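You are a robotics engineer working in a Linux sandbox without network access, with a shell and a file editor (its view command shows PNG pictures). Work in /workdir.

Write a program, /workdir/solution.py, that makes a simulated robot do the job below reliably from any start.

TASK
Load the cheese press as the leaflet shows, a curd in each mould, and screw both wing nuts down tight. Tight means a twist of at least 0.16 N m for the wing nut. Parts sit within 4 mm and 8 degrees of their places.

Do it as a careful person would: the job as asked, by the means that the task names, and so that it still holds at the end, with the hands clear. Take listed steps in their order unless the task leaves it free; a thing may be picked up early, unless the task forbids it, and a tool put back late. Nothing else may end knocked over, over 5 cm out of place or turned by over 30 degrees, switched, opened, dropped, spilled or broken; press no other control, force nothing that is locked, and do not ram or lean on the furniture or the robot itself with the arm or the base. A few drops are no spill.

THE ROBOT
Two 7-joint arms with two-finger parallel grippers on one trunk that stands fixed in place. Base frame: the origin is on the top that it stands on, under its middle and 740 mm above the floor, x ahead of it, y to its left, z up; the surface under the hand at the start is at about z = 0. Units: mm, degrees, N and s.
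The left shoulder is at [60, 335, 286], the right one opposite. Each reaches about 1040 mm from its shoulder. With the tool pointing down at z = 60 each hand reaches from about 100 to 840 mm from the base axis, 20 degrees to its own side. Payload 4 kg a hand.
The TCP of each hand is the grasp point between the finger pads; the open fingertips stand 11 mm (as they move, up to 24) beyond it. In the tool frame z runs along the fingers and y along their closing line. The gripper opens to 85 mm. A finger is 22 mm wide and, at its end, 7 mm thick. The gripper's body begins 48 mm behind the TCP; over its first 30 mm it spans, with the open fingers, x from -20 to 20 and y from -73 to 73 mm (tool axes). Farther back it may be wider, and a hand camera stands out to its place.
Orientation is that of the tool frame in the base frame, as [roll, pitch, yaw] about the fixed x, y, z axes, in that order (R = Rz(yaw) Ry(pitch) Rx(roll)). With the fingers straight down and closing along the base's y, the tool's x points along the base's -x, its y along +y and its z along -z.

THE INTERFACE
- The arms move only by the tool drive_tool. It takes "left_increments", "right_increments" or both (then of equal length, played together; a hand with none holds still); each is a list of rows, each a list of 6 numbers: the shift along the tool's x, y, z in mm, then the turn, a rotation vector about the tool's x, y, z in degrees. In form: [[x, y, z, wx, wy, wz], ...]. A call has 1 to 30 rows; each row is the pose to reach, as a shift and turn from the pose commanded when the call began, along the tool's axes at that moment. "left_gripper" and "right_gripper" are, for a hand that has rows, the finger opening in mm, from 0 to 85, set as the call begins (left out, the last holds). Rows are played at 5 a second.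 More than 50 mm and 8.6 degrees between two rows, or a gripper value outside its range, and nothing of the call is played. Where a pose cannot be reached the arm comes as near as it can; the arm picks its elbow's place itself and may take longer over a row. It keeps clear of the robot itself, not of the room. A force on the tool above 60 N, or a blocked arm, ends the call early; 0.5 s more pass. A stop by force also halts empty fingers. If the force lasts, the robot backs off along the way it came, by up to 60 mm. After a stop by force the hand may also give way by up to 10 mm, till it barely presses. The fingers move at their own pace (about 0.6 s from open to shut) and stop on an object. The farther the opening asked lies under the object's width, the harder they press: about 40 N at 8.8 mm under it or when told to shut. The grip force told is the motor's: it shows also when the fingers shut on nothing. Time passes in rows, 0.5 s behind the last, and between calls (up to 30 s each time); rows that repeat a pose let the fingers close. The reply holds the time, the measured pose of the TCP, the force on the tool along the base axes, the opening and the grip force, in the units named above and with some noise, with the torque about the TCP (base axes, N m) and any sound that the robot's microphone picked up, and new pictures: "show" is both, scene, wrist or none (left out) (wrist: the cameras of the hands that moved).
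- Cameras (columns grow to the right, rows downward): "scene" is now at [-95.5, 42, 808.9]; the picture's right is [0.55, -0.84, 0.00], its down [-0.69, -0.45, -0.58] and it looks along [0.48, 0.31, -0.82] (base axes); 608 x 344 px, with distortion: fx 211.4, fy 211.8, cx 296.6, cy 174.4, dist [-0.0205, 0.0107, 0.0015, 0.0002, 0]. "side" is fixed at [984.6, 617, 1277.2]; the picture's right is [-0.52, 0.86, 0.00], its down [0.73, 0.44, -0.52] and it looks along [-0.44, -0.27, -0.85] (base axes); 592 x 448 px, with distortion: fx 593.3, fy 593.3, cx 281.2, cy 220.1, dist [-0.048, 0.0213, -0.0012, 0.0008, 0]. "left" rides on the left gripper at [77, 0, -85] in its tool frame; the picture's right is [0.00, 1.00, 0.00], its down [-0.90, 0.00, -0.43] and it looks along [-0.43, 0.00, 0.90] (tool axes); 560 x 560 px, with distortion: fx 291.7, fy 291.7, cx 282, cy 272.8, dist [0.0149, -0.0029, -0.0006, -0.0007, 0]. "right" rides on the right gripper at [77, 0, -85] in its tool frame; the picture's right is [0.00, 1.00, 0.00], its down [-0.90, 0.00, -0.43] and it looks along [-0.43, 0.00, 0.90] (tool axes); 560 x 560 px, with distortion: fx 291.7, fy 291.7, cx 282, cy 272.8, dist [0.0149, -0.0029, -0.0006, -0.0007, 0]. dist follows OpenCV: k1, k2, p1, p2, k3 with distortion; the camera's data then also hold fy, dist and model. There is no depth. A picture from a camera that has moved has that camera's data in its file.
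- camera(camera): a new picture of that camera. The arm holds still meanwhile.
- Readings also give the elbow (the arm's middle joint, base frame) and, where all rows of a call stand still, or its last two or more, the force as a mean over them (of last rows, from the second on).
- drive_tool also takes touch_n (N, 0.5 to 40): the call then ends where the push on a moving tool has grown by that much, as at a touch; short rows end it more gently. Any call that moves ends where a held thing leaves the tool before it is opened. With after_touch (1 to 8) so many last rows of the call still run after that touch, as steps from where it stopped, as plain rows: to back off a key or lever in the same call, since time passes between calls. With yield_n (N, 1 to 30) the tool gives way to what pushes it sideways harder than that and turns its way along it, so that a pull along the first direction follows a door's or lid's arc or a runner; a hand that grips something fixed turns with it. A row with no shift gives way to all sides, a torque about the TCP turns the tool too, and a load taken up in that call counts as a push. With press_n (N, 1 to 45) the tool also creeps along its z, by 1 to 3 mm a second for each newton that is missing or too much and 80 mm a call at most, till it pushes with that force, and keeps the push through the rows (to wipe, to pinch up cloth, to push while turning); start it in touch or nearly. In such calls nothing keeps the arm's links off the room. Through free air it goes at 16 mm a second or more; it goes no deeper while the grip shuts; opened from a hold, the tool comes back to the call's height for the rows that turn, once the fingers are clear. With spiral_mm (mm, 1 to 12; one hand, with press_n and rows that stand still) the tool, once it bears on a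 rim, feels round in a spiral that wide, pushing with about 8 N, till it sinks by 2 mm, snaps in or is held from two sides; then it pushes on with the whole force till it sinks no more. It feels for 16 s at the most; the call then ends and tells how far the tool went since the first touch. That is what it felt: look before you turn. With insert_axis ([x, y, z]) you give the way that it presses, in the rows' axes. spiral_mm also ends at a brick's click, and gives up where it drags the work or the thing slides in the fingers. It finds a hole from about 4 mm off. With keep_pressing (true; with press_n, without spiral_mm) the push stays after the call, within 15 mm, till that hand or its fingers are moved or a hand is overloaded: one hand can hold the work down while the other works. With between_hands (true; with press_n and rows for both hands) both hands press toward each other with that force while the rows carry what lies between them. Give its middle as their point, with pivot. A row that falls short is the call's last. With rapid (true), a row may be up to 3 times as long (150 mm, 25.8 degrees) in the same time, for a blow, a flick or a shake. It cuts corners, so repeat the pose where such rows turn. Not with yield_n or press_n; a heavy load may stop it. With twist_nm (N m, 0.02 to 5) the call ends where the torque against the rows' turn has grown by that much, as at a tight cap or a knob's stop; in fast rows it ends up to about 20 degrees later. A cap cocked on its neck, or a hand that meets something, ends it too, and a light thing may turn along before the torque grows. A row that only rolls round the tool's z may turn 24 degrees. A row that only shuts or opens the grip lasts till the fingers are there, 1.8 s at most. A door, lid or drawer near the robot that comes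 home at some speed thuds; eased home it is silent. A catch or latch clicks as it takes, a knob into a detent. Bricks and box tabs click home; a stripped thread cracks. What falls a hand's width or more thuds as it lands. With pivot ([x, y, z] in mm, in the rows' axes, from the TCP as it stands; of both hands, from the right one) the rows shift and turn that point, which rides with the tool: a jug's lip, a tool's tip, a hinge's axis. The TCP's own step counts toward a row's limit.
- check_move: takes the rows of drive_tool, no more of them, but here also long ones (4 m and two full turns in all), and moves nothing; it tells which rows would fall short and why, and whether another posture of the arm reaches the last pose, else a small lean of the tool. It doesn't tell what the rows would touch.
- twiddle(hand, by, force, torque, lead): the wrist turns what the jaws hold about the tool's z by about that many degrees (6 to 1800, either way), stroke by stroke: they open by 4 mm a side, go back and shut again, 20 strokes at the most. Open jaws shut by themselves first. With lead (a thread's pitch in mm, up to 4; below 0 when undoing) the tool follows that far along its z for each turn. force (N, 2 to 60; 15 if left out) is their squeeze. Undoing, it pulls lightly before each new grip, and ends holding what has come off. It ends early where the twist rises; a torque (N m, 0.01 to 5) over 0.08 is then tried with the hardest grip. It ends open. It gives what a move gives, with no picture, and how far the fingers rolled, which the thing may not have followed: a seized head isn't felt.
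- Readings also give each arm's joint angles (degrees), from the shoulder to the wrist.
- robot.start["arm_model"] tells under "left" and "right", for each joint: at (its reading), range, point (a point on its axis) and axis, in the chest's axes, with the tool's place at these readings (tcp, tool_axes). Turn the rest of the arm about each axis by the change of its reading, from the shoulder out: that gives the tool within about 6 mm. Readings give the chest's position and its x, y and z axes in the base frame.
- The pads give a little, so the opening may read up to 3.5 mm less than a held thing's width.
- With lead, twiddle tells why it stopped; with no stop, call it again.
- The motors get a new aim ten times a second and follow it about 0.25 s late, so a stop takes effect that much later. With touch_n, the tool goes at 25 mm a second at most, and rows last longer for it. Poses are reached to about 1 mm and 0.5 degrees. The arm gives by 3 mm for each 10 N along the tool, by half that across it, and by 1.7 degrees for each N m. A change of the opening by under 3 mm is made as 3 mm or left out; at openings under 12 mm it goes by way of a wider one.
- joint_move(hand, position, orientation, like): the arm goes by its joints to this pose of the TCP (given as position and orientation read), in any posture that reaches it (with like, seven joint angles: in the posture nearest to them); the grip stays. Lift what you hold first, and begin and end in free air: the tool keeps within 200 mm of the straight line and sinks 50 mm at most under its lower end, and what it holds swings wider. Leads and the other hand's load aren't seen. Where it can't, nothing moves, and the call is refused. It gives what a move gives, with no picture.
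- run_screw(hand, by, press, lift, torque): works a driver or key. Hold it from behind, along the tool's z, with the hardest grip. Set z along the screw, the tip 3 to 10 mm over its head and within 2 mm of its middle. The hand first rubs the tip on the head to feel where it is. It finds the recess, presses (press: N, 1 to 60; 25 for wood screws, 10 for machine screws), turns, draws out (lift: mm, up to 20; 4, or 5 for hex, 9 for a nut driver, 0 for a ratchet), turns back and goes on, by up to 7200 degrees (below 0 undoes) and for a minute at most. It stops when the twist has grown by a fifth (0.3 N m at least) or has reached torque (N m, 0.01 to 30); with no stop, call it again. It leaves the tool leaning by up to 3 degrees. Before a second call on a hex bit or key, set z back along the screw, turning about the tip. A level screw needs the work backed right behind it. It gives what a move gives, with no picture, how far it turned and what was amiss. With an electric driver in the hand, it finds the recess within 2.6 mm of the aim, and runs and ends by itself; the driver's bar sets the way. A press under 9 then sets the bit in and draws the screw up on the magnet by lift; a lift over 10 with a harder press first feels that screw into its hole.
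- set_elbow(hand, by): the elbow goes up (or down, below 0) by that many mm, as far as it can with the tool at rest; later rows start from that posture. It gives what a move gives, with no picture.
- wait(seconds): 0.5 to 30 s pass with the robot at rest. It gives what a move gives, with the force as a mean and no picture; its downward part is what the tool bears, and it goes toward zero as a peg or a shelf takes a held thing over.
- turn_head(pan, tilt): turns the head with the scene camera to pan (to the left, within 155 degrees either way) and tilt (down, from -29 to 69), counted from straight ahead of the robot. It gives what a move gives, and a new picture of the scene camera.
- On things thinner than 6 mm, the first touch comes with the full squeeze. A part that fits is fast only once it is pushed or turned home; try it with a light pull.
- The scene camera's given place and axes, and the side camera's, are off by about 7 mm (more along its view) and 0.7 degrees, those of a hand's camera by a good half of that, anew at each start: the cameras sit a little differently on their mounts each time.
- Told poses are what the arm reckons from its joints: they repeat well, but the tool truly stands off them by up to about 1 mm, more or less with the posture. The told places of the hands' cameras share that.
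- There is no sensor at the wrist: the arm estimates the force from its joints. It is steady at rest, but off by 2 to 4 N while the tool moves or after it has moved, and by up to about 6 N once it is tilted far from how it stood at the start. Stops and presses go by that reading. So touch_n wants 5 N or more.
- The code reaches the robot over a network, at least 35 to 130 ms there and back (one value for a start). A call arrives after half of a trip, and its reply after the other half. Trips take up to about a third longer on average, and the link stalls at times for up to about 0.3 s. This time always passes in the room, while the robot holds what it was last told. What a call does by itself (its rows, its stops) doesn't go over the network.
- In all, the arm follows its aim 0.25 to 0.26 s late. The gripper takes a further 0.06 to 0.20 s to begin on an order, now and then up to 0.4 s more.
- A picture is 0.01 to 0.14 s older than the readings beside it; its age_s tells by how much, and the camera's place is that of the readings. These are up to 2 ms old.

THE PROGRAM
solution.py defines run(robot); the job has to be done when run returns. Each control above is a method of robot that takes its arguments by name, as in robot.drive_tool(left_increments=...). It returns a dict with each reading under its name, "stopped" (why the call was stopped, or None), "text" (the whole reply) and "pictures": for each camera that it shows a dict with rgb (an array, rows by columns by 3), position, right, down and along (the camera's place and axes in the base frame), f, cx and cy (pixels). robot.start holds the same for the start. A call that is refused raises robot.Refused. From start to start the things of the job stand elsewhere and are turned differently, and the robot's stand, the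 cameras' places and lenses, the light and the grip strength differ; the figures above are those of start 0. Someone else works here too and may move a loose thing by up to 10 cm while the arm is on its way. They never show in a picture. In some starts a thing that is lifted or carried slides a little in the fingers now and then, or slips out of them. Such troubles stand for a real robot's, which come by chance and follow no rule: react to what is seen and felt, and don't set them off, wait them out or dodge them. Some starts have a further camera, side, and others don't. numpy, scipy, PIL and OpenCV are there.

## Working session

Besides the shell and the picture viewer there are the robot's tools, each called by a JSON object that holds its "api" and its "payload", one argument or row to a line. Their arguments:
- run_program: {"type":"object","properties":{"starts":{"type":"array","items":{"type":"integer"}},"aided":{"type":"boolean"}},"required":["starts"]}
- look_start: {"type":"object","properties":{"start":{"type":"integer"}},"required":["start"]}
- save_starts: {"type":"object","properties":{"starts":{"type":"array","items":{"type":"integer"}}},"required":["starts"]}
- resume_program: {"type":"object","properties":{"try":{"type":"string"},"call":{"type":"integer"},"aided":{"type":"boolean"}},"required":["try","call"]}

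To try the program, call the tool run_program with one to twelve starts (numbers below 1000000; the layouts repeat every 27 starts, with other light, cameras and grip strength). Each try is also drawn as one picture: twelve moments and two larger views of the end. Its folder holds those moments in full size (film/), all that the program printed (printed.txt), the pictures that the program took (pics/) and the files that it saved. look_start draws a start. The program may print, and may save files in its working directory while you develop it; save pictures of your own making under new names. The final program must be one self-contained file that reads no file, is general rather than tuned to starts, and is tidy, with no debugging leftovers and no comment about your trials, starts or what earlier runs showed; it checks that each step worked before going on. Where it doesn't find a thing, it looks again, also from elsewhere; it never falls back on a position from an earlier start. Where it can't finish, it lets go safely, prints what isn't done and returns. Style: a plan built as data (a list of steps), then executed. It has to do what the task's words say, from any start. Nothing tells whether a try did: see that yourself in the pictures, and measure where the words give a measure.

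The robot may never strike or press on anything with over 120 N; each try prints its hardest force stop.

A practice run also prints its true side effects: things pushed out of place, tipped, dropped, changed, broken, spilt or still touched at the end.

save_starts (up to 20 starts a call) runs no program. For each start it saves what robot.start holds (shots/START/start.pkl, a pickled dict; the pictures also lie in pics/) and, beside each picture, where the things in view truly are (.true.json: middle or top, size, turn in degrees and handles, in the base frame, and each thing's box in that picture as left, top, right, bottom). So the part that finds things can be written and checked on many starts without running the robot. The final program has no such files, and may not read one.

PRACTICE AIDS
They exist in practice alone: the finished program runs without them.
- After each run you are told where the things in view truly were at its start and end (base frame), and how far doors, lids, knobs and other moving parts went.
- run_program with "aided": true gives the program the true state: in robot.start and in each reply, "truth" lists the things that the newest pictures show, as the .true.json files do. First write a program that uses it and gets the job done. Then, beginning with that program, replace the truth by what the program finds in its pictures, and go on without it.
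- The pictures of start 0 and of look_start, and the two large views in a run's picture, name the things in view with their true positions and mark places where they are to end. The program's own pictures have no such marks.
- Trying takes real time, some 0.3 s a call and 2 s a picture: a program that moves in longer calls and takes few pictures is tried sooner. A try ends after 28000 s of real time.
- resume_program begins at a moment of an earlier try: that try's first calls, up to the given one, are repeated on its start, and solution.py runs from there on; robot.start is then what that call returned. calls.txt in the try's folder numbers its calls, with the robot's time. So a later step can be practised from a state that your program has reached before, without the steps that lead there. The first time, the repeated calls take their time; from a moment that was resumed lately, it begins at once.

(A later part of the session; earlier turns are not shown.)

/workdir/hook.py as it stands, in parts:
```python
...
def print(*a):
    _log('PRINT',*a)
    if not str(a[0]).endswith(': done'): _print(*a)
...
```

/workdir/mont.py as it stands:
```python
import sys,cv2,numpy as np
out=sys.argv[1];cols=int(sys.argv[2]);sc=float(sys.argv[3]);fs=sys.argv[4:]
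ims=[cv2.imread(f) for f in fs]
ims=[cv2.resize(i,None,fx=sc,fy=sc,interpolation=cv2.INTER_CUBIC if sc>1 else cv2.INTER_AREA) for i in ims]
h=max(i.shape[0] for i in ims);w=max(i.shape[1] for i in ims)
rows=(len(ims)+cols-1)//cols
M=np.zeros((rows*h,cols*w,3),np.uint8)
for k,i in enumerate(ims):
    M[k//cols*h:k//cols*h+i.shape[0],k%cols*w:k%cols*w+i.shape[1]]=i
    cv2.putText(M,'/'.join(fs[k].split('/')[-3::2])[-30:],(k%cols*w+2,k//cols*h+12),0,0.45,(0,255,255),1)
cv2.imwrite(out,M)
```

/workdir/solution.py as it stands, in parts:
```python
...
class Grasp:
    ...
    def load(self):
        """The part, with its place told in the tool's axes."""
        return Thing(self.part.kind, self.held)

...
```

{"api": "run_program", "payload": {
  "starts": [2075,2076,2077,2078,2079,2080,2081,2082,2083,2084,2085,2093]
}}

```text
start 2075: the program ran to its end; ended at 1215 s after 700 calls; force stops 0; side effects: none; picture: runs/065_start2075/film.png
truly, at the start (base frame, mm): cheese press base middle [257.0, -141.0, 109.0], turned -68.0 degrees; whey tray middle [221.0, 122.0, 10.0], turned 46.0 degrees; pressing bar middle [247.0, -472.0, 10.0], turned -100.0 degrees; cheese mould middle [329.0, 363.0, 35.0], turned -68.0 degrees; fresh curd middle [560.0, 92.0, 27.0], turned 179.0 degrees; cheese follower middle [551.0, 207.0, 22.0], turned -118.0 degrees; coil spring middle [479.0, -320.0, 20.0], turned -82.0 degrees; thick washer middle [440.0, -248.0, 4.0], turned -150.0 degrees; cheese mould middle [247.0, 323.0, 35.0], turned 175.0 degrees; fresh curd middle [478.0, -82.0, 27.0], turned -83.0 degrees; cheese follower middle [591.0, -55.0, 22.0], turned 135.0 degrees; coil spring middle [315.0, -324.0, 20.0], turned 149.0 degrees; thick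 washer middle [508.0, -588.0, 4.0], turned 39.0 degrees; wing nut middle [457.0, -375.0, 10.0], turned 17.0 degrees; wing nut middle [476.0, -484.0, 10.0], turned -53.0 degrees; leaflet middle [657.0, -352.0, 133.0], turned -81.0 degrees
truly, at the end (base frame, mm): cheese press base middle [258.0, -141.0, 109.0], turned -69.0 degrees; whey tray middle [259.0, -141.0, 45.0], turned 111.0 degrees; pressing bar middle [258.0, -140.0, 151.0], turned -69.0 degrees; cheese mould middle [275.0, -179.0, 74.0], turned -75.0 degrees; fresh curd middle [244.0, -104.0, 70.0], turned 134.0 degrees; cheese follower middle [245.0, -104.0, 119.0], turned -174.0 degrees; coil spring middle [298.0, -245.0, 181.0], turned -65.0 degrees; thick washer middle [298.0, -245.0, 205.0], turned -161.0 degrees; cheese mould middle [245.0, -104.0, 74.0], turned 177.0 degrees; fresh curd middle [276.0, -179.0, 70.0], turned -79.0 degrees; cheese follower middle [275.0, -179.0, 119.0], turned 104.0 degrees; coil spring middle [218.0, -35.0, 181.0], turned -151.0 degrees; thick washer middle [218.0, -37.0, 205.0], turned 129.0 degrees; wing nut middle [298.0, -245.0, 221.0], turned 85.0 degrees; wing nut middle [218.0, -36.0, 221.0], turned 5.0 degrees; peg board middle [397.0, -451.0, 12.0], turned -81.0 degrees
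fit the second curd: the curd is not where it was
The press is loaded and both wing nuts are tight.

start 2076: the program ran to its end; ended at 1262 s after 726 calls; force stops 0; side effects: none; picture: runs/065_start2076/film.png
truly, at the start (base frame, mm): cheese press base middle [276.0, -172.0, 109.0], turned -93.0 degrees; whey tray middle [126.0, 150.0, 10.0], turned -134.0 degrees; pressing bar middle [71.0, -440.0, 10.0], turned -15.0 degrees; cheese mould middle [438.0, 332.0, 35.0], turned -179.0 degrees; fresh curd middle [465.0, -21.0, 35.0], turned 133.0 degrees; cheese follower middle [28.0, -126.0, 22.0], turned 51.0 degrees; coil spring middle [323.0, -511.0, 28.0], turned -34.0 degrees; thick washer middle [413.0, -490.0, 4.0], turned 96.0 degrees; cheese mould middle [301.0, 42.0, 35.0], turned 124.0 degrees; fresh curd middle [407.0, -122.0, 27.0], turned 8.0 degrees; cheese follower middle [544.0, -134.0, 22.0], turned -117.0 degrees; coil spring middle [387.0, -353.0, 20.0], turned -85.0 degrees; thick washer middle [392.0, -584.0, 4.0], turned 66.0 degrees; wing nut middle [102.0, -195.0, 10.0], turned -53.0 degrees; wing nut middle [389.0, -251.0, 10.0], turned -70.0 degrees; slate board middle [489.0, 59.0, 4.0], turned -79.0 degrees
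truly, at the end (base frame, mm): cheese press base middle [275.0, -172.0, 109.0], turned -93.0 degrees; whey tray middle [275.0, -172.0, 45.0], turned -93.0 degrees; pressing bar middle [275.0, -172.0, 151.0], turned 87.0 degrees; cheese mould middle [278.0, -132.0, 74.0], turned 116.0 degrees; fresh curd middle [277.0, -131.0, 70.0], turned 110.0 degrees; cheese follower middle [278.0, -131.0, 119.0], turned 43.0 degrees; coil spring middle [282.0, -60.0, 181.0], turned 50.0 degrees; thick washer middle [281.0, -59.0, 205.0], turned 171.0 degrees; cheese mould middle [273.0, -212.0, 74.0], turned 103.0 degrees; fresh curd middle [274.0, -211.0, 70.0], turned -9.0 degrees; cheese follower middle [273.0, -212.0, 119.0], turned -139.0 degrees; coil spring middle [269.0, -282.0, 181.0], turned -60.0 degrees; thick washer middle [269.0, -283.0, 205.0], turned 107.0 degrees; wing nut middle [282.0, -60.0, 221.0], turned -61.0 degrees; wing nut middle [269.0, -283.0, 221.0], turned -91.0 degrees; peg board middle [299.0, -454.0, 12.0], turned -88.0 degrees
The press is loaded and both wing nuts are tight.

start 2077: the program ran to its end; ended at 1241 s after 723 calls; force stops 0; side effects: none; picture: runs/065_start2077/film.png
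truly, at the start (base frame, mm): cheese press base middle [316.0, 83.0, 109.0], turned 16.0 degrees; whey tray middle [215.0, 314.0, 10.0], turned -53.0 degrees; pressing bar middle [312.0, -327.0, 10.0], turned -81.0 degrees; cheese mould middle [255.0, 549.0, 35.0], turned -79.0 degrees; fresh curd middle [489.0, 396.0, 27.0], turned 135.0 degrees; cheese follower middle [504.0, 258.0, 22.0], turned -109.0 degrees; coil spring middle [456.0, -6.0, 20.0], turned 90.0 degrees; thick washer middle [400.0, -175.0, 4.0], turned 117.0 degrees; cheese mould middle [37.0, 154.0, 35.0], turned -27.0 degrees; fresh curd middle [374.0, 466.0, 27.0], turned 145.0 degrees; cheese follower middle [96.0, -41.0, 22.0], turned 96.0 degrees; coil spring middle [216.0, -53.0, 20.0], turned 133.0 degrees; thick washer middle [459.0, -307.0, 4.0], turned 63.0 degrees; wing nut middle [568.0, 31.0, 10.0], turned -156.0 degrees; wing nut middle [67.0, -187.0, 10.0], turned 42.0 degrees; slate board middle [364.0, 333.0, 4.0], turned -75.0 degrees
truly, at the end (base frame, mm): cheese press base middle [316.0, 86.0, 109.0], turned 16.0 degrees; whey tray middle [316.0, 86.0, 45.0], turned 17.0 degrees; pressing bar middle [316.0, 87.0, 151.0], turned 16.0 degrees; cheese mould middle [353.0, 97.0, 74.0], turned -179.0 degrees; fresh curd middle [354.0, 97.0, 70.0], turned 85.0 degrees; cheese follower middle [353.0, 97.0, 119.0], turned -138.0 degrees; coil spring middle [422.0, 117.0, 181.0], turned 103.0 degrees; thick washer middle [209.0, 55.0, 205.0], turned 114.0 degrees; cheese mould middle [278.0, 75.0, 74.0], turned -44.0 degrees; fresh curd middle [277.0, 75.0, 70.0], turned 67.0 degrees; cheese follower middle [277.0, 75.0, 119.0], turned 85.0 degrees; coil spring middle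 [208.0, 55.0, 181.0], turned 129.0 degrees; thick washer middle [424.0, 116.0, 205.0], turned 85.0 degrees; wing nut middle [208.0, 55.0, 221.0], turned -170.0 degrees; wing nut middle [423.0, 117.0, 221.0], turned -139.0 degrees; slate board middle [364.0, 333.0, 4.0], turned -75.0 degrees
fit the first curd: the curd is not where it was
The press is loaded and both wing nuts are tight.

start 2078: the program ran to its end; ended at 1169 s after 707 calls; force stops 0; side effects: none; picture: runs/065_start2078/film.png
truly, at the start (base frame, mm): cheese press base middle [349.0, -248.0, 109.0], turned 166.0 degrees; whey tray middle [125.0, -188.0, 10.0], turned -124.0 degrees; pressing bar middle [655.0, -411.0, 10.0], turned -35.0 degrees; cheese mould middle [107.0, 83.0, 35.0], turned 39.0 degrees; fresh curd middle [74.0, 204.0, 27.0], turned 42.0 degrees; cheese follower middle [361.0, 216.0, 22.0], turned -63.0 degrees; coil spring middle [586.0, -156.0, 20.0], turned -42.0 degrees; thick washer middle [828.0, -341.0, 4.0], turned -164.0 degrees; cheese mould middle [531.0, 39.0, 35.0], turned 98.0 degrees; fresh curd middle [18.0, -113.0, 27.0], turned 41.0 degrees; cheese follower middle [430.0, -8.0, 22.0], turned 126.0 degrees; coil spring middle [638.0, -153.0, 20.0], turned 132.0 degrees; thick washer middle [686.0, -179.0, 4.0], turned 124.0 degrees; wing nut middle [380.0, -70.0, 10.0], turned 144.0 degrees; wing nut middle [571.0, -429.0, 10.0], turned -118.0 degrees; peg board middle [667.0, -320.0, 12.0], turned -35.0 degrees
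truly, at the end (base frame, mm): cheese press base middle [348.0, -249.0, 109.0], turned 166.0 degrees; whey tray middle [348.0, -248.0, 45.0], turned -14.0 degrees; pressing bar middle [348.0, -248.0, 151.0], turned -14.0 degrees; cheese mould middle [308.0, -238.0, 74.0], turned -18.0 degrees; fresh curd middle [386.0, -256.0, 70.0], turned -42.0 degrees; cheese follower middle [309.0, -238.0, 119.0], turned -104.0 degrees; coil spring middle [457.0, -276.0, 181.0], turned -51.0 degrees; thick washer middle [240.0, -221.0, 205.0], turned -106.0 degrees; cheese mould middle [386.0, -257.0, 74.0], turned 72.0 degrees; fresh curd middle [309.0, -239.0, 70.0], turned 69.0 degrees; cheese follower middle [386.0, -257.0, 119.0], turned 102.0 degrees; coil spring middle [239.0, -220.0, 181.0], turned 147.0 degrees; thick washer middle [457.0, -276.0, 205.0], turned 116.0 degrees; wing nut middle [457.0, -276.0, 221.0], turned 80.0 degrees; wing nut middle [240.0, -221.0, 221.0], turned -79.0 degrees
fit the second mould: stopped in row 4 (right hand): the held thing left the tool; the commanded pose is now the measured one
The press is loaded and both wing nuts are tight.

start 2079: the program ran to its end; ended at 1239 s after 742 calls; force stops 0; side effects: none; picture: runs/065_start2079/film.png
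truly, at the start (base frame, mm): cheese press base middle [289.0, 248.0, 109.0], turned -82.0 degrees; whey tray middle [184.0, 608.0, 10.0], turned 105.0 degrees; pressing bar middle [280.0, -46.0, 10.0], turned -79.0 degrees; cheese mould middle [161.0, 226.0, 35.0], turned -164.0 degrees; fresh curd middle [296.0, 631.0, 27.0], turned -3.0 degrees; cheese follower middle [558.0, 432.0, 22.0], turned -135.0 degrees; coil spring middle [374.0, 78.0, 20.0], turned 10.0 degrees; thick washer middle [429.0, 92.0, 4.0], turned 111.0 degrees; cheese mould middle [371.0, 733.0, 35.0], turned 138.0 degrees; fresh curd middle [581.0, 591.0, 27.0], turned -85.0 degrees; cheese follower middle [447.0, 259.0, 22.0], turned 43.0 degrees; coil spring middle [381.0, 343.0, 20.0], turned -25.0 degrees; thick washer middle [120.0, 140.0, 4.0], turned 52.0 degrees; wing nut middle [108.0, 36.0, 10.0], turned -127.0 degrees; wing nut middle [374.0, -210.0, 10.0], turned 133.0 degrees; slate board middle [408.0, 560.0, 4.0], turned -81.0 degrees
truly, at the end (base frame, mm): cheese press base middle [289.0, 248.0, 109.0], turned -83.0 degrees; whey tray middle [290.0, 249.0, 45.0], turned -83.0 degrees; pressing bar middle [290.0, 248.0, 151.0], turned -83.0 degrees; cheese mould middle [284.0, 288.0, 74.0], turned -177.0 degrees; fresh curd middle [286.0, 288.0, 70.0], turned -57.0 degrees; cheese follower middle [295.0, 208.0, 119.0], turned -172.0 degrees; coil spring middle [304.0, 137.0, 181.0], turned 2.0 degrees; thick washer middle [303.0, 137.0, 205.0], turned 123.0 degrees; cheese mould middle [295.0, 208.0, 74.0], turned 58.0 degrees; fresh curd middle [295.0, 208.0, 70.0], turned -140.0 degrees; cheese follower middle [284.0, 288.0, 119.0], turned 57.0 degrees; coil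 spring middle [275.0, 359.0, 181.0], turned -27.0 degrees; thick washer middle [274.0, 359.0, 205.0], turned 25.0 degrees; wing nut middle [275.0, 359.0, 221.0], turned -110.0 degrees; wing nut middle [303.0, 137.0, 221.0], turned 131.0 degrees; slate board middle [408.0, 560.0, 4.0], turned -81.0 degrees
The press is loaded and both wing nuts are tight.

start 2080: the program ran to its end; ended at 1325 s after 765 calls; force stops 0; side effects: none; picture: runs/065_start2080/film.png
truly, at the start (base frame, mm): cheese press base middle [315.0, -86.0, 109.0], turned -99.0 degrees; whey tray middle [134.0, 163.0, 10.0], turned -109.0 degrees; pressing bar middle [226.0, -404.0, 10.0], turned -99.0 degrees; cheese mould middle [285.0, 444.0, 35.0], turned 37.0 degrees; fresh curd middle [413.0, 177.0, 27.0], turned -156.0 degrees; cheese follower middle [406.0, 434.0, 22.0], turned -20.0 degrees; coil spring middle [358.0, -315.0, 20.0], turned -120.0 degrees; thick washer middle [148.0, -190.0, 4.0], turned -13.0 degrees; cheese mould middle [456.0, -1.0, 35.0], turned 14.0 degrees; fresh curd middle [531.0, -89.0, 27.0], turned 27.0 degrees; cheese follower middle [613.0, 6.0, 22.0], turned 99.0 degrees; coil spring middle [276.0, -525.0, 9.0], turned -29.0 degrees; thick washer middle [162.0, -258.0, 4.0], turned 14.0 degrees; wing nut middle [419.0, -305.0, 10.0], turned -133.0 degrees; wing nut middle [419.0, -221.0, 10.0], turned -111.0 degrees; leaflet middle [562.0, -422.0, 133.0], turned -98.0 degrees
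truly, at the end (base frame, mm): cheese press base middle [315.0, -85.0, 109.0], turned -99.0 degrees; whey tray middle [315.0, -84.0, 45.0], turned -99.0 degrees; pressing bar middle [314.0, -85.0, 151.0], turned -99.0 degrees; cheese mould middle [322.0, -44.0, 74.0], turned -46.0 degrees; fresh curd middle [324.0, -45.0, 70.0], turned -161.0 degrees; cheese follower middle [322.0, -44.0, 119.0], turned -95.0 degrees; coil spring middle [298.0, -195.0, 181.0], turned -124.0 degrees; thick washer middle [298.0, -195.0, 205.0], turned 0.0 degrees; cheese mould middle [311.0, -124.0, 74.0], turned -8.0 degrees; fresh curd middle [310.0, -125.0, 70.0], turned 38.0 degrees; cheese follower middle [310.0, -124.0, 119.0], turned 104.0 degrees; coil spring middle [332.0, 25.0, 181.0], turned 110.0 degrees; thick washer middle [332.0, 25.0, 205.0], turned 49.0 degrees; wing nut middle [332.0, 26.0, 221.0], turned -58.0 degrees; wing nut middle [297.0, -196.0, 221.0], turned -75.0 degrees; peg board middle [300.0, -387.0, 12.0], turned -98.0 degrees
fit the second curd: it does not sit at its place
The press is loaded and both wing nuts are tight.

start 2081: the program ran to its end; ended at 1282 s after 755 calls; force stops 0; side effects: none; picture: runs/065_start2081/film.png
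truly, at the start (base frame, mm): cheese press base middle [344.0, -106.0, 109.0], turned -179.0 degrees; whey tray middle [213.0, 117.0, 10.0], turned -154.0 degrees; pressing bar middle [263.0, -373.0, 10.0], turned -87.0 degrees; cheese mould middle [213.0, 496.0, 35.0], turned 67.0 degrees; fresh curd middle [524.0, 427.0, 27.0], turned -5.0 degrees; cheese follower middle [166.0, 281.0, 22.0], turned 78.0 degrees; coil spring middle [305.0, -250.0, 20.0], turned -173.0 degrees; thick washer middle [442.0, -278.0, 4.0], turned 115.0 degrees; cheese mould middle [669.0, 225.0, 35.0], turned -88.0 degrees; fresh curd middle [330.0, 381.0, 27.0], turned 73.0 degrees; cheese follower middle [285.0, 285.0, 22.0], turned -157.0 degrees; coil spring middle [405.0, -503.0, 20.0], turned -106.0 degrees; thick washer middle [325.0, -459.0, 4.0], turned 104.0 degrees; wing nut middle [466.0, -209.0, 10.0], turned -6.0 degrees; wing nut middle [464.0, -359.0, 10.0], turned 120.0 degrees; slate board middle [475.0, 286.0, 4.0], turned -86.0 degrees
truly, at the end (base frame, mm): cheese press base middle [343.0, -109.0, 109.0], turned -179.0 degrees; whey tray middle [344.0, -110.0, 45.0], turned -179.0 degrees; pressing bar middle [344.0, -109.0, 151.0], turned 1.0 degrees; cheese mould middle [384.0, -109.0, 74.0], turned -106.0 degrees; fresh curd middle [305.0, -111.0, 70.0], turned -80.0 degrees; cheese follower middle [384.0, -109.0, 119.0], turned 46.0 degrees; coil spring middle [232.0, -112.0, 181.0], turned 176.0 degrees; thick washer middle [231.0, -112.0, 205.0], turned 113.0 degrees; cheese mould middle [304.0, -111.0, 74.0], turned -139.0 degrees; fresh curd middle [385.0, -108.0, 70.0], turned 12.0 degrees; cheese follower middle [304.0, -111.0, 119.0], turned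 173.0 degrees; coil spring middle [456.0, -106.0, 181.0], turned -63.0 degrees; thick washer middle [455.0, -107.0, 205.0], turned 113.0 degrees; wing nut middle [231.0, -111.0, 221.0], turned 4.0 degrees; wing nut middle [455.0, -106.0, 221.0], turned 23.0 degrees; peg board middle [374.0, -327.0, 12.0], turned -86.0 degrees
The press is loaded and both wing nuts are tight.

start 2082: the program ran to its end; ended at 1133 s after 681 calls; force stops 0; side effects: none; picture: runs/065_start2082/film.png
truly, at the start (base frame, mm): cheese press base middle [318.0, 122.0, 109.0], turned 77.0 degrees; whey tray middle [281.0, 419.0, 10.0], turned -92.0 degrees; pressing bar middle [254.0, -272.0, 10.0], turned 85.0 degrees; cheese mould middle [322.0, 632.0, 35.0], turned -84.0 degrees; fresh curd middle [161.0, 350.0, 27.0], turned 154.0 degrees; cheese follower middle [514.0, 206.0, 22.0], turned 15.0 degrees; coil spring middle [120.0, -111.0, 20.0], turned -51.0 degrees; thick washer middle [57.0, -92.0, 4.0], turned 3.0 degrees; cheese mould middle [387.0, 482.0, 35.0], turned -109.0 degrees; fresh curd middle [591.0, 444.0, 27.0], turned -145.0 degrees; cheese follower middle [381.0, 367.0, 22.0], turned -68.0 degrees; coil spring middle [400.0, -290.0, 20.0], turned -137.0 degrees; thick washer middle [88.0, -7.0, 4.0], turned -122.0 degrees; wing nut middle [457.0, 119.0, 10.0], turned 62.0 degrees; wing nut middle [248.0, -72.0, 10.0], turned -101.0 degrees; slate board middle [486.0, 433.0, 4.0], turned -90.0 degrees
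truly, at the end (base frame, mm): cheese press base middle [319.0, 121.0, 109.0], turned 77.0 degrees; whey tray middle [318.0, 121.0, 45.0], turned -102.0 degrees; pressing bar middle [319.0, 120.0, 151.0], turned 78.0 degrees; cheese mould middle [327.0, 160.0, 74.0], turned -174.0 degrees; fresh curd middle [327.0, 160.0, 70.0], turned 133.0 degrees; cheese follower middle [310.0, 82.0, 119.0], turned -13.0 degrees; coil spring middle [344.0, 231.0, 181.0], turned 22.0 degrees; thick washer middle [343.0, 230.0, 205.0], turned 79.0 degrees; cheese mould middle [310.0, 82.0, 74.0], turned 174.0 degrees; fresh curd middle [311.0, 83.0, 70.0], turned 154.0 degrees; cheese follower middle [327.0, 160.0, 119.0], turned -103.0 degrees; coil spring middle [295.0, 11.0, 181.0], turned -135.0 degrees; thick washer middle [295.0, 11.0, 205.0], turned -105.0 degrees; wing nut middle [343.0, 230.0, 221.0], turned 50.0 degrees; wing nut middle [295.0, 11.0, 221.0], turned 11.0 degrees; slate board middle [486.0, 433.0, 4.0], turned -90.0 degrees
fit the first mould: the mould is not where it was
The press is loaded and both wing nuts are tight.

start 2083: the program ran to its end; ended at 1283 s after 765 calls; force stops 0; side effects: none; picture: runs/065_start2083/film.png
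truly, at the start (base frame, mm): cheese press base middle [285.0, 55.0, 109.0], turned -101.0 degrees; whey tray middle [283.0, 457.0, 10.0], turned 81.0 degrees; pressing bar middle [31.0, -127.0, 10.0], turned 178.0 degrees; cheese mould middle [429.0, 431.0, 35.0], turned 39.0 degrees; fresh curd middle [466.0, 105.0, 27.0], turned -57.0 degrees; cheese follower middle [572.0, 59.0, 22.0], turned 172.0 degrees; coil spring middle [167.0, 58.0, 20.0], turned -8.0 degrees; thick washer middle [289.0, -423.0, 4.0], turned 92.0 degrees; cheese mould middle [370.0, 272.0, 35.0], turned -105.0 degrees; fresh curd middle [281.0, 308.0, 27.0], turned 42.0 degrees; cheese follower middle [432.0, -8.0, 22.0], turned 139.0 degrees; coil spring middle [292.0, -274.0, 20.0], turned 33.0 degrees; thick washer middle [250.0, -210.0, 8.0], turned -119.0 degrees; wing nut middle [367.0, -95.0, 10.0], turned -111.0 degrees; wing nut middle [329.0, -160.0, 10.0], turned 39.0 degrees; slate board middle [506.0, 308.0, 4.0], turned -103.0 degrees
truly, at the end (base frame, mm): cheese press base middle [286.0, 54.0, 109.0], turned -101.0 degrees; whey tray middle [285.0, 55.0, 45.0], turned 79.0 degrees; pressing bar middle [286.0, 54.0, 151.0], turned -101.0 degrees; cheese mould middle [293.0, 95.0, 74.0], turned -25.0 degrees; fresh curd middle [279.0, 15.0, 70.0], turned -50.0 degrees; cheese follower middle [293.0, 95.0, 119.0], turned 154.0 degrees; coil spring middle [306.0, 165.0, 181.0], turned -31.0 degrees; thick washer middle [307.0, 164.0, 205.0], turned 114.0 degrees; cheese mould middle [279.0, 16.0, 74.0], turned -130.0 degrees; fresh curd middle [294.0, 96.0, 70.0], turned 36.0 degrees; cheese follower middle [279.0, 16.0, 119.0], turned 158.0 degrees; coil spring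 middle [265.0, -54.0, 181.0], turned 40.0 degrees; thick washer middle [264.0, -55.0, 205.0], turned -123.0 degrees; wing nut middle [307.0, 164.0, 221.0], turned -48.0 degrees; wing nut middle [265.0, -56.0, 221.0], turned -58.0 degrees; leaflet middle [479.0, -314.0, 133.0], turned -99.0 degrees
fit the tray: the whey tray is not where it was
The press is loaded and both wing nuts are tight.

start 2084: the program ran to its end; ended at 1362 s after 781 calls; force stops 0; side effects: none; picture: runs/065_start2084/film.png
truly, at the start (base frame, mm): cheese press base middle [550.0, -134.0, 109.0], turned 91.0 degrees; whey tray middle [202.0, -196.0, 10.0], turned 145.0 degrees; pressing bar middle [793.0, -164.0, 10.0], turned 7.0 degrees; cheese mould middle [17.0, 112.0, 35.0], turned -110.0 degrees; fresh curd middle [253.0, 108.0, 35.0], turned 131.0 degrees; cheese follower middle [422.0, 0.0, 22.0], turned -22.0 degrees; coil spring middle [396.0, -168.0, 20.0], turned 105.0 degrees; thick washer middle [698.0, -26.0, 12.0], turned -54.0 degrees; cheese mould middle [128.0, 19.0, 35.0], turned 28.0 degrees; fresh curd middle [438.0, 257.0, 27.0], turned -38.0 degrees; cheese follower middle [492.0, 150.0, 22.0], turned 129.0 degrees; coil spring middle [784.0, -95.0, 20.0], turned 9.0 degrees; thick washer middle [708.0, -261.0, 4.0], turned -103.0 degrees; wing nut middle [796.0, 20.0, 10.0], turned 8.0 degrees; wing nut middle [994.0, -93.0, 10.0], turned -88.0 degrees; leaflet middle [805.0, 169.0, 133.0], turned -9.0 degrees
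truly, at the end (base frame, mm): cheese press base middle [553.0, -136.0, 109.0], turned 92.0 degrees; whey tray middle [552.0, -135.0, 45.0], turned -88.0 degrees; pressing bar middle [553.0, -135.0, 151.0], turned 92.0 degrees; cheese mould middle [553.0, -174.0, 74.0], turned 8.0 degrees; fresh curd middle [550.0, -94.0, 70.0], turned 89.0 degrees; cheese follower middle [550.0, -95.0, 119.0], turned -39.0 degrees; coil spring middle [556.0, -248.0, 181.0], turned 75.0 degrees; thick washer middle [549.0, -24.0, 205.0], turned -78.0 degrees; cheese mould middle [550.0, -95.0, 74.0], turned -23.0 degrees; fresh curd middle [554.0, -174.0, 70.0], turned -75.0 degrees; cheese follower middle [553.0, -174.0, 119.0], turned 101.0 degrees; coil spring middle [549.0, -23.0, 181.0], turned 19.0 degrees; thick washer middle [557.0, -248.0, 205.0], turned -113.0 degrees; wing nut middle [549.0, -24.0, 221.0], turned 35.0 degrees; wing nut middle [557.0, -248.0, 221.0], turned -104.0 degrees
fit the second wing nut: it lies otherwise than was thought
The press is loaded and both wing nuts are tight.

start 2085: the program ran to its end; ended at 1193 s after 714 calls; force stops 0; side effects: none; picture: runs/065_start2085/film.png
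truly, at the start (base frame, mm): cheese press base middle [318.0, -13.0, 109.0], turned -91.0 degrees; whey tray middle [282.0, 394.0, 10.0], turned -95.0 degrees; pressing bar middle [150.0, -352.0, 10.0], turned 89.0 degrees; cheese mould middle [584.0, 213.0, 35.0], turned 169.0 degrees; fresh curd middle [540.0, 79.0, 27.0], turned -25.0 degrees; cheese follower middle [406.0, 304.0, 22.0], turned -34.0 degrees; coil spring middle [218.0, -466.0, 20.0], turned 77.0 degrees; thick washer middle [340.0, -311.0, 12.0], turned 174.0 degrees; cheese mould middle [200.0, 188.0, 35.0], turned 10.0 degrees; fresh curd middle [446.0, 448.0, 27.0], turned 3.0 degrees; cheese follower middle [457.0, -10.0, 22.0], turned 33.0 degrees; coil spring middle [156.0, -169.0, 20.0], turned 113.0 degrees; thick washer middle [224.0, -183.0, 4.0], turned 159.0 degrees; wing nut middle [507.0, -81.0, 10.0], turned -177.0 degrees; wing nut middle [479.0, -158.0, 10.0], turned 145.0 degrees; leaflet middle [546.0, -445.0, 133.0], turned -95.0 degrees
truly, at the end (base frame, mm): cheese press base middle [322.0, -13.0, 109.0], turned -92.0 degrees; whey tray middle [322.0, -12.0, 45.0], turned -92.0 degrees; pressing bar middle [321.0, -13.0, 151.0], turned 88.0 degrees; cheese mould middle [321.0, -51.0, 74.0], turned 123.0 degrees; fresh curd middle [322.0, -50.0, 70.0], turned -57.0 degrees; cheese follower middle [323.0, 29.0, 119.0], turned -41.0 degrees; coil spring middle [326.0, 99.0, 181.0], turned 145.0 degrees; thick washer middle [326.0, 99.0, 205.0], turned -162.0 degrees; cheese mould middle [323.0, 29.0, 74.0], turned -10.0 degrees; fresh curd middle [323.0, 29.0, 70.0], turned -62.0 degrees; cheese follower middle [321.0, -51.0, 119.0], turned 41.0 degrees; coil spring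 middle [317.0, -124.0, 181.0], turned 122.0 degrees; thick washer middle [317.0, -125.0, 205.0], turned 171.0 degrees; wing nut middle [318.0, -125.0, 221.0], turned 113.0 degrees; wing nut middle [326.0, 99.0, 221.0], turned 133.0 degrees; leaflet middle [546.0, -445.0, 133.0], turned -95.0 degrees
The press is loaded and both wing nuts are tight.

start 2093: the program ran to its end; ended at 1267 s after 711 calls; force stops 0; side effects: none; picture: runs/065_start2093/film.png
truly, at the start (base frame, mm): cheese press base middle [265.0, -132.0, 109.0], turned -79.0 degrees; whey tray middle [86.0, 164.0, 10.0], turned 23.0 degrees; pressing bar middle [228.0, -554.0, 10.0], turned -100.0 degrees; cheese mould middle [218.0, 344.0, 35.0], turned -67.0 degrees; fresh curd middle [344.0, 308.0, 27.0], turned 95.0 degrees; cheese follower middle [497.0, -98.0, 22.0], turned 158.0 degrees; coil spring middle [297.0, -309.0, 20.0], turned -87.0 degrees; thick washer middle [433.0, -440.0, 4.0], turned 11.0 degrees; cheese mould middle [498.0, 23.0, 35.0], turned 23.0 degrees; fresh curd middle [291.0, 110.0, 27.0], turned -101.0 degrees; cheese follower middle [95.0, -63.0, 22.0], turned 72.0 degrees; coil spring middle [506.0, -602.0, 20.0], turned -84.0 degrees; thick washer middle [325.0, -537.0, 8.0], turned 129.0 degrees; wing nut middle [444.0, -525.0, 10.0], turned 108.0 degrees; wing nut middle [464.0, -362.0, 10.0], turned -118.0 degrees; leaflet middle [612.0, -363.0, 133.0], turned -81.0 degrees
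truly, at the end (base frame, mm): cheese press base middle [265.0, -132.0, 109.0], turned -79.0 degrees; whey tray middle [265.0, -131.0, 45.0], turned 101.0 degrees; pressing bar middle [265.0, -131.0, 151.0], turned -79.0 degrees; cheese mould middle [258.0, -91.0, 74.0], turned -114.0 degrees; fresh curd middle [259.0, -91.0, 70.0], turned 86.0 degrees; cheese follower middle [274.0, -170.0, 119.0], turned 134.0 degrees; coil spring middle [244.0, -21.0, 181.0], turned -21.0 degrees; thick washer middle [286.0, -242.0, 205.0], turned 45.0 degrees; cheese mould middle [274.0, -170.0, 74.0], turned -10.0 degrees; fresh curd middle [274.0, -170.0, 70.0], turned -131.0 degrees; cheese follower middle [258.0, -91.0, 119.0], turned 125.0 degrees; coil spring middle [286.0, -241.0, 181.0], turned -37.0 degrees; thick washer middle [243.0, -22.0, 205.0], turned 0.0 degrees; wing nut middle [243.0, -22.0, 221.0], turned -35.0 degrees; wing nut middle [286.0, -242.0, 221.0], turned -85.0 degrees; peg board middle [350.0, -453.0, 12.0], turned -79.0 degrees
fit the second mould: the mould is not where it was
The press is loaded and both wing nuts are tight.
```

```bash
cd /workdir && python3 - <<'E'
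import numpy as np
# base x y yaw | tray x y yaw | bar x y yaw | moulds, curds, followers | springs, washers, nuts
D={2075:"258 -141 -69|259 -141 111|258 -140 -69|275 -179 244 -104 245 -104 245 -104 276 -179 275 -179|298 -245 298 -245 218 -35 218 -37 298 -245 218 -36",
2076:"275 -172 -93|275 -172 -93|275 -172 87|278 -132 277 -131 278 -131 273 -212 274 -211 273 -212|282 -60 281 -59 269 -282 269 -283 282 -60 269 -283",
2077:"316 86 16|316 86 17|316 87 16|353 97 354 97 353 97 278 75 277 75 277 75|422 117 209 55 208 55 424 116 208 55 423 117",
2078:"348 -249 166|348 -248 -14|348 -248 -14|308 -238 386 -256 309 -238 386 -257 309 -239 386 -257|457 -276 240 -221 239 -220 457 -276 457 -276 240 -221",
2079:"289 248 -83|290 249 -83|290 248 -83|284 288 286 288 295 208 295 208 295 208 284 288|304 137 303 137 275 359 274 359 275 359 303 137",
2080:"315 -85 -99|315 -84 -99|314 -85 -99|322 -44 324 -45 322 -44 311 -124 310 -125 310 -124|298 -195 298 -195 332 25 332 25 332 26 297 -196",
2081:"343 -109 -179|344 -110 -179|344 -109 1|384 -109 305 -111 384 -109 304 -111 385 -108 304 -111|232 -112 231 -112 456 -106 455 -107 231 -111 455 -106",
2082:"319 121 77|318 121 -102|319 120 78|327 160 327 160 310 82 310 82 311 83 327 160|344 231 343 230 295 11 295 11 343 230 295 11",
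2083:"286 54 -101|285 55 79|286 54 -101|293 95 279 15 293 95 279 16 294 96 279 16|306 165 307 164 265 -54 264 -55 307 164 265 -56",
2084:"553 -136 92|552 -135 -88|553 -135 92|553 -174 550 -94 550 -95 550 -95 554 -174 553 -174|556 -248 549 -24 549 -23 557 -248 549 -24 557 -248",
2085:"322 -13 -92|322 -12 -92|321 -13 88|321 -51 322 -50 323 29 323 29 323 29 321 -51|326 99 326 99 317 -124 317 -125 318 -125 326 99",
2093:"265 -132 -79|265 -131 101|265 -131 -79|258 -91 259 -91 274 -170 274 -170 274 -170 258 -91|244 -21 286 -242 286 -241 243 -22 243 -22 286 -242"}
for k,s in D.items():
    b,t,r,m,n=[np.array(x.split(),float) for x in s.split('|')]
    u=np.array([np.cos(np.radians(b[2])),np.sin(np.radians(b[2]))])
    off=lambda P,d:max(min(np.linalg.norm(p-b[:2]-g*d*u) for g in(1,-1)) for p in P.reshape(-1,2))
    print(k,'tray %.1f bar %.1f stacks %.1f rods %.1f'%(off(t[:2],0),off(r[:2],0),off(m,40),off(n,112)),'turn',[(x[2]-b[2]+90)%180-90 for x in(t,r)].__repr__().replace('np.float64',''))
E
cmp solution.py runs/065_start2093/solution.py && echo same; grep -nE "open\(|pickle|truth|import |print\(" solution.py; grep -niE "#.*(start [0-9]|trial|run [0-9]|debug|todo)" solution.py
python3 - <<'E'
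import json,glob,numpy as np
fs=sorted(glob.glob('/workdir/runs/065_start2080/pics/*t.json'),key=lambda f:int(f.split('/')[-1].split('_')[0]))
o=[]
for f in fs:
    d=json.load(open(f)); p=np.array(d['position']);a=np.array(d['along']); t=p-a*(p[2]-100)/a[2]
    if np.linalg.norm(t[:2]-[315,-85])<120: o.append(f.split('/')[-1][:-5])
print(o)
E
```

```text
2075 tray 1.0 bar 1.0 stacks 3.7 rods 1.4 turn [(0.0), (0.0)]
2076 tray 0.0 bar 0.0 stacks 1.4 rods 1.9 turn [(0.0), (0.0)]
2077 tray 0.0 bar 1.0 stacks 1.5 rods 1.7 turn [(1.0), (0.0)]
2078 tray 1.0 bar 1.0 stacks 2.8 rods 1.9 turn [(0.0), (0.0)]
2079 tray 1.4 bar 1.0 stacks 1.9 rods 1.4 turn [(0.0), (0.0)]
2080 tray 1.0 bar 1.0 stacks 2.8 rods 0.8 turn [(0.0), (0.0)]
2081 tray 1.4 bar 1.0 stacks 2.4 rods 1.5 turn [(0.0), (0.0)]
2082 tray 1.0 bar 1.0 stacks 1.4 rods 1.5 turn [(1.0), (1.0)]
2083 tray 1.4 bar 0.0 stacks 2.8 rods 2.0 turn [(0.0), (0.0)]
2084 tray 1.4 bar 1.0 stacks 2.6 rods 1.1 turn [(0.0), (0.0)]
2085 tray 1.0 bar 1.0 stacks 3.3 rods 1.4 turn [(0.0), (0.0)]
2093 tray 1.0 bar 1.0 stacks 2.4 rods 1.1 turn [(0.0), (0.0)]
same
7:from contextlib import contextmanager, suppress
8:from copy import copy
9:from dataclasses import dataclass, replace
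10:from functools import cached_property
11:from itertools import product
13:import cv2
14:import numpy as np
15:from scipy.optimize import linprog
16:from scipy.spatial.transform import Rotation
1825:    def into_the_open(self, step, part):
2395:                print(f"{step}: {trouble}")
2488:        print("The press is loaded and both wing nuts are tight.")
2490:        print(f"Stopped: {trouble}. Not done: {', '.join(map(str, job.pending))}.")
['059_right', '061_right', '091_right', '102_right', '125_left', '138_left', '157_left', '166_left', '199_right', '202_right', '211_right', '239_right', '242_right', '252_right', '255_right', '260_right', '263_right', '267_right', '270_right', '280_left', '282_left', '298_left', '301_left', '307_left', '329_right', '337_right', '363_left', '372_left', '392_left', '400_left', '401_left', '426_left', '434_left', '493_left', '501_left', '518_left', '527_left', '604_right']
```

View /workdir/runs/065_start2080/film.png

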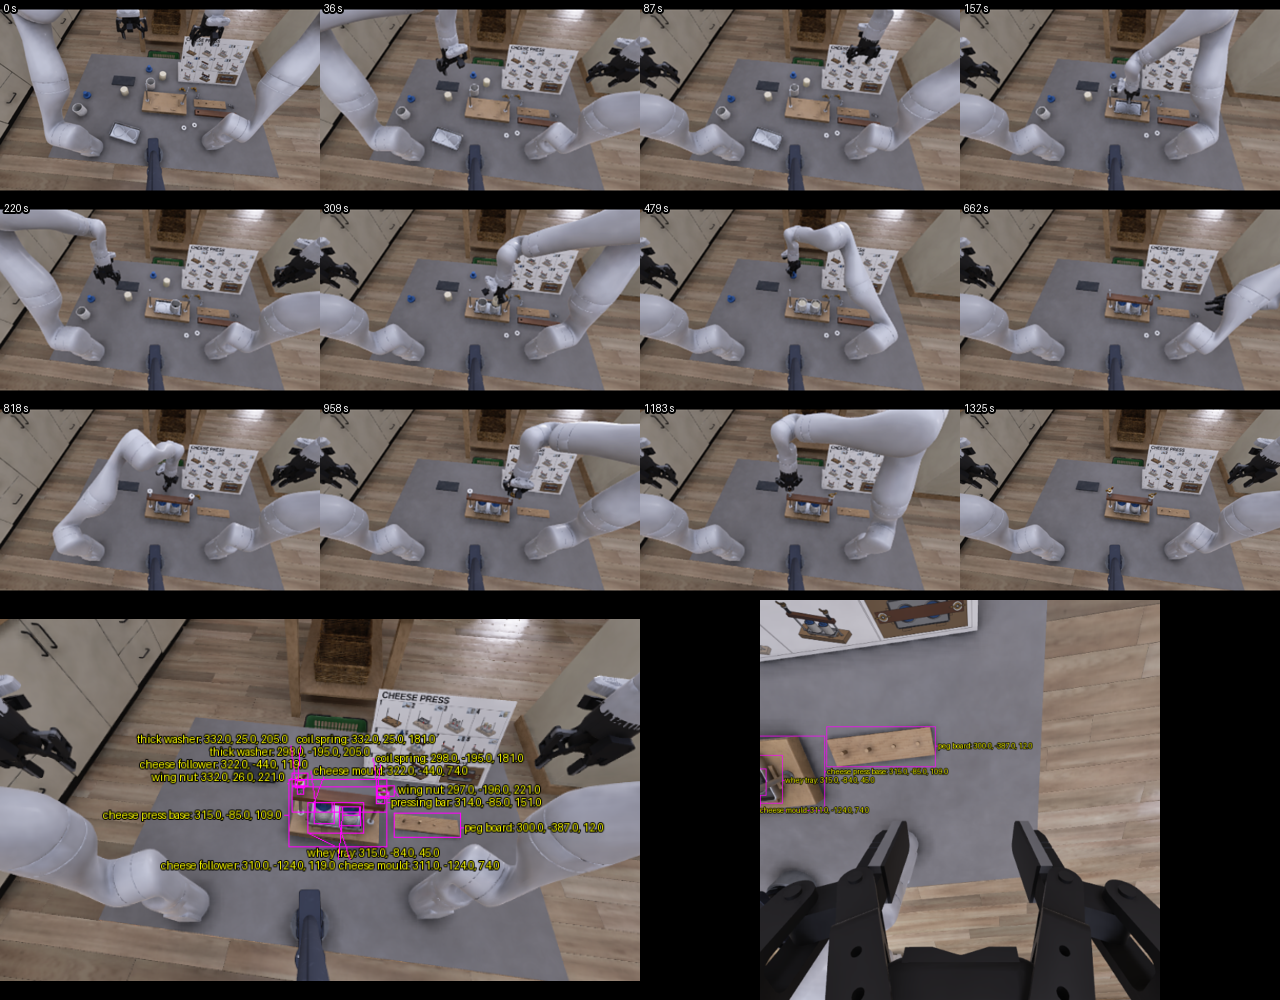

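```bash
cd /workdir && P=runs/065_start2080/pics; python3 mont.py /tmp/m.png 4 0.6 $P/239_right.png $P/242_right.png $P/252_right.png $P/255_right.png $P/282_left.png $P/298_left.png $P/307_left.png $P/329_right.png
```

```text
(no output)
```

View /tmp/m.png

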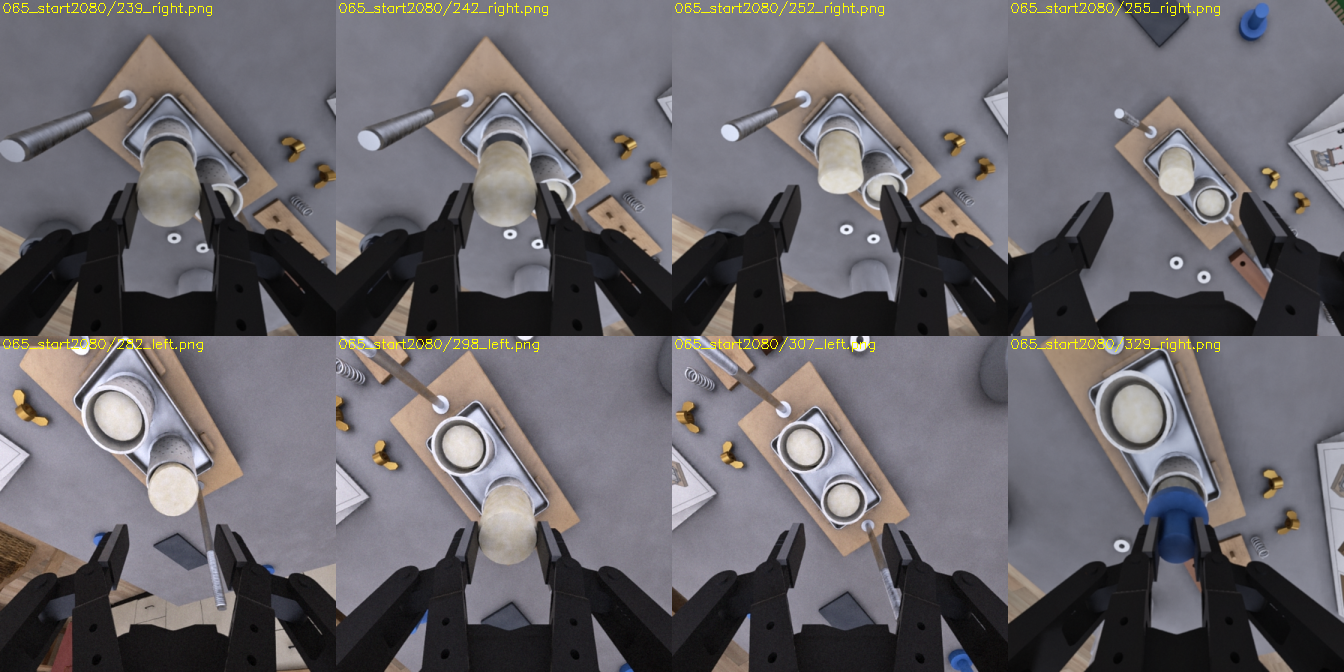

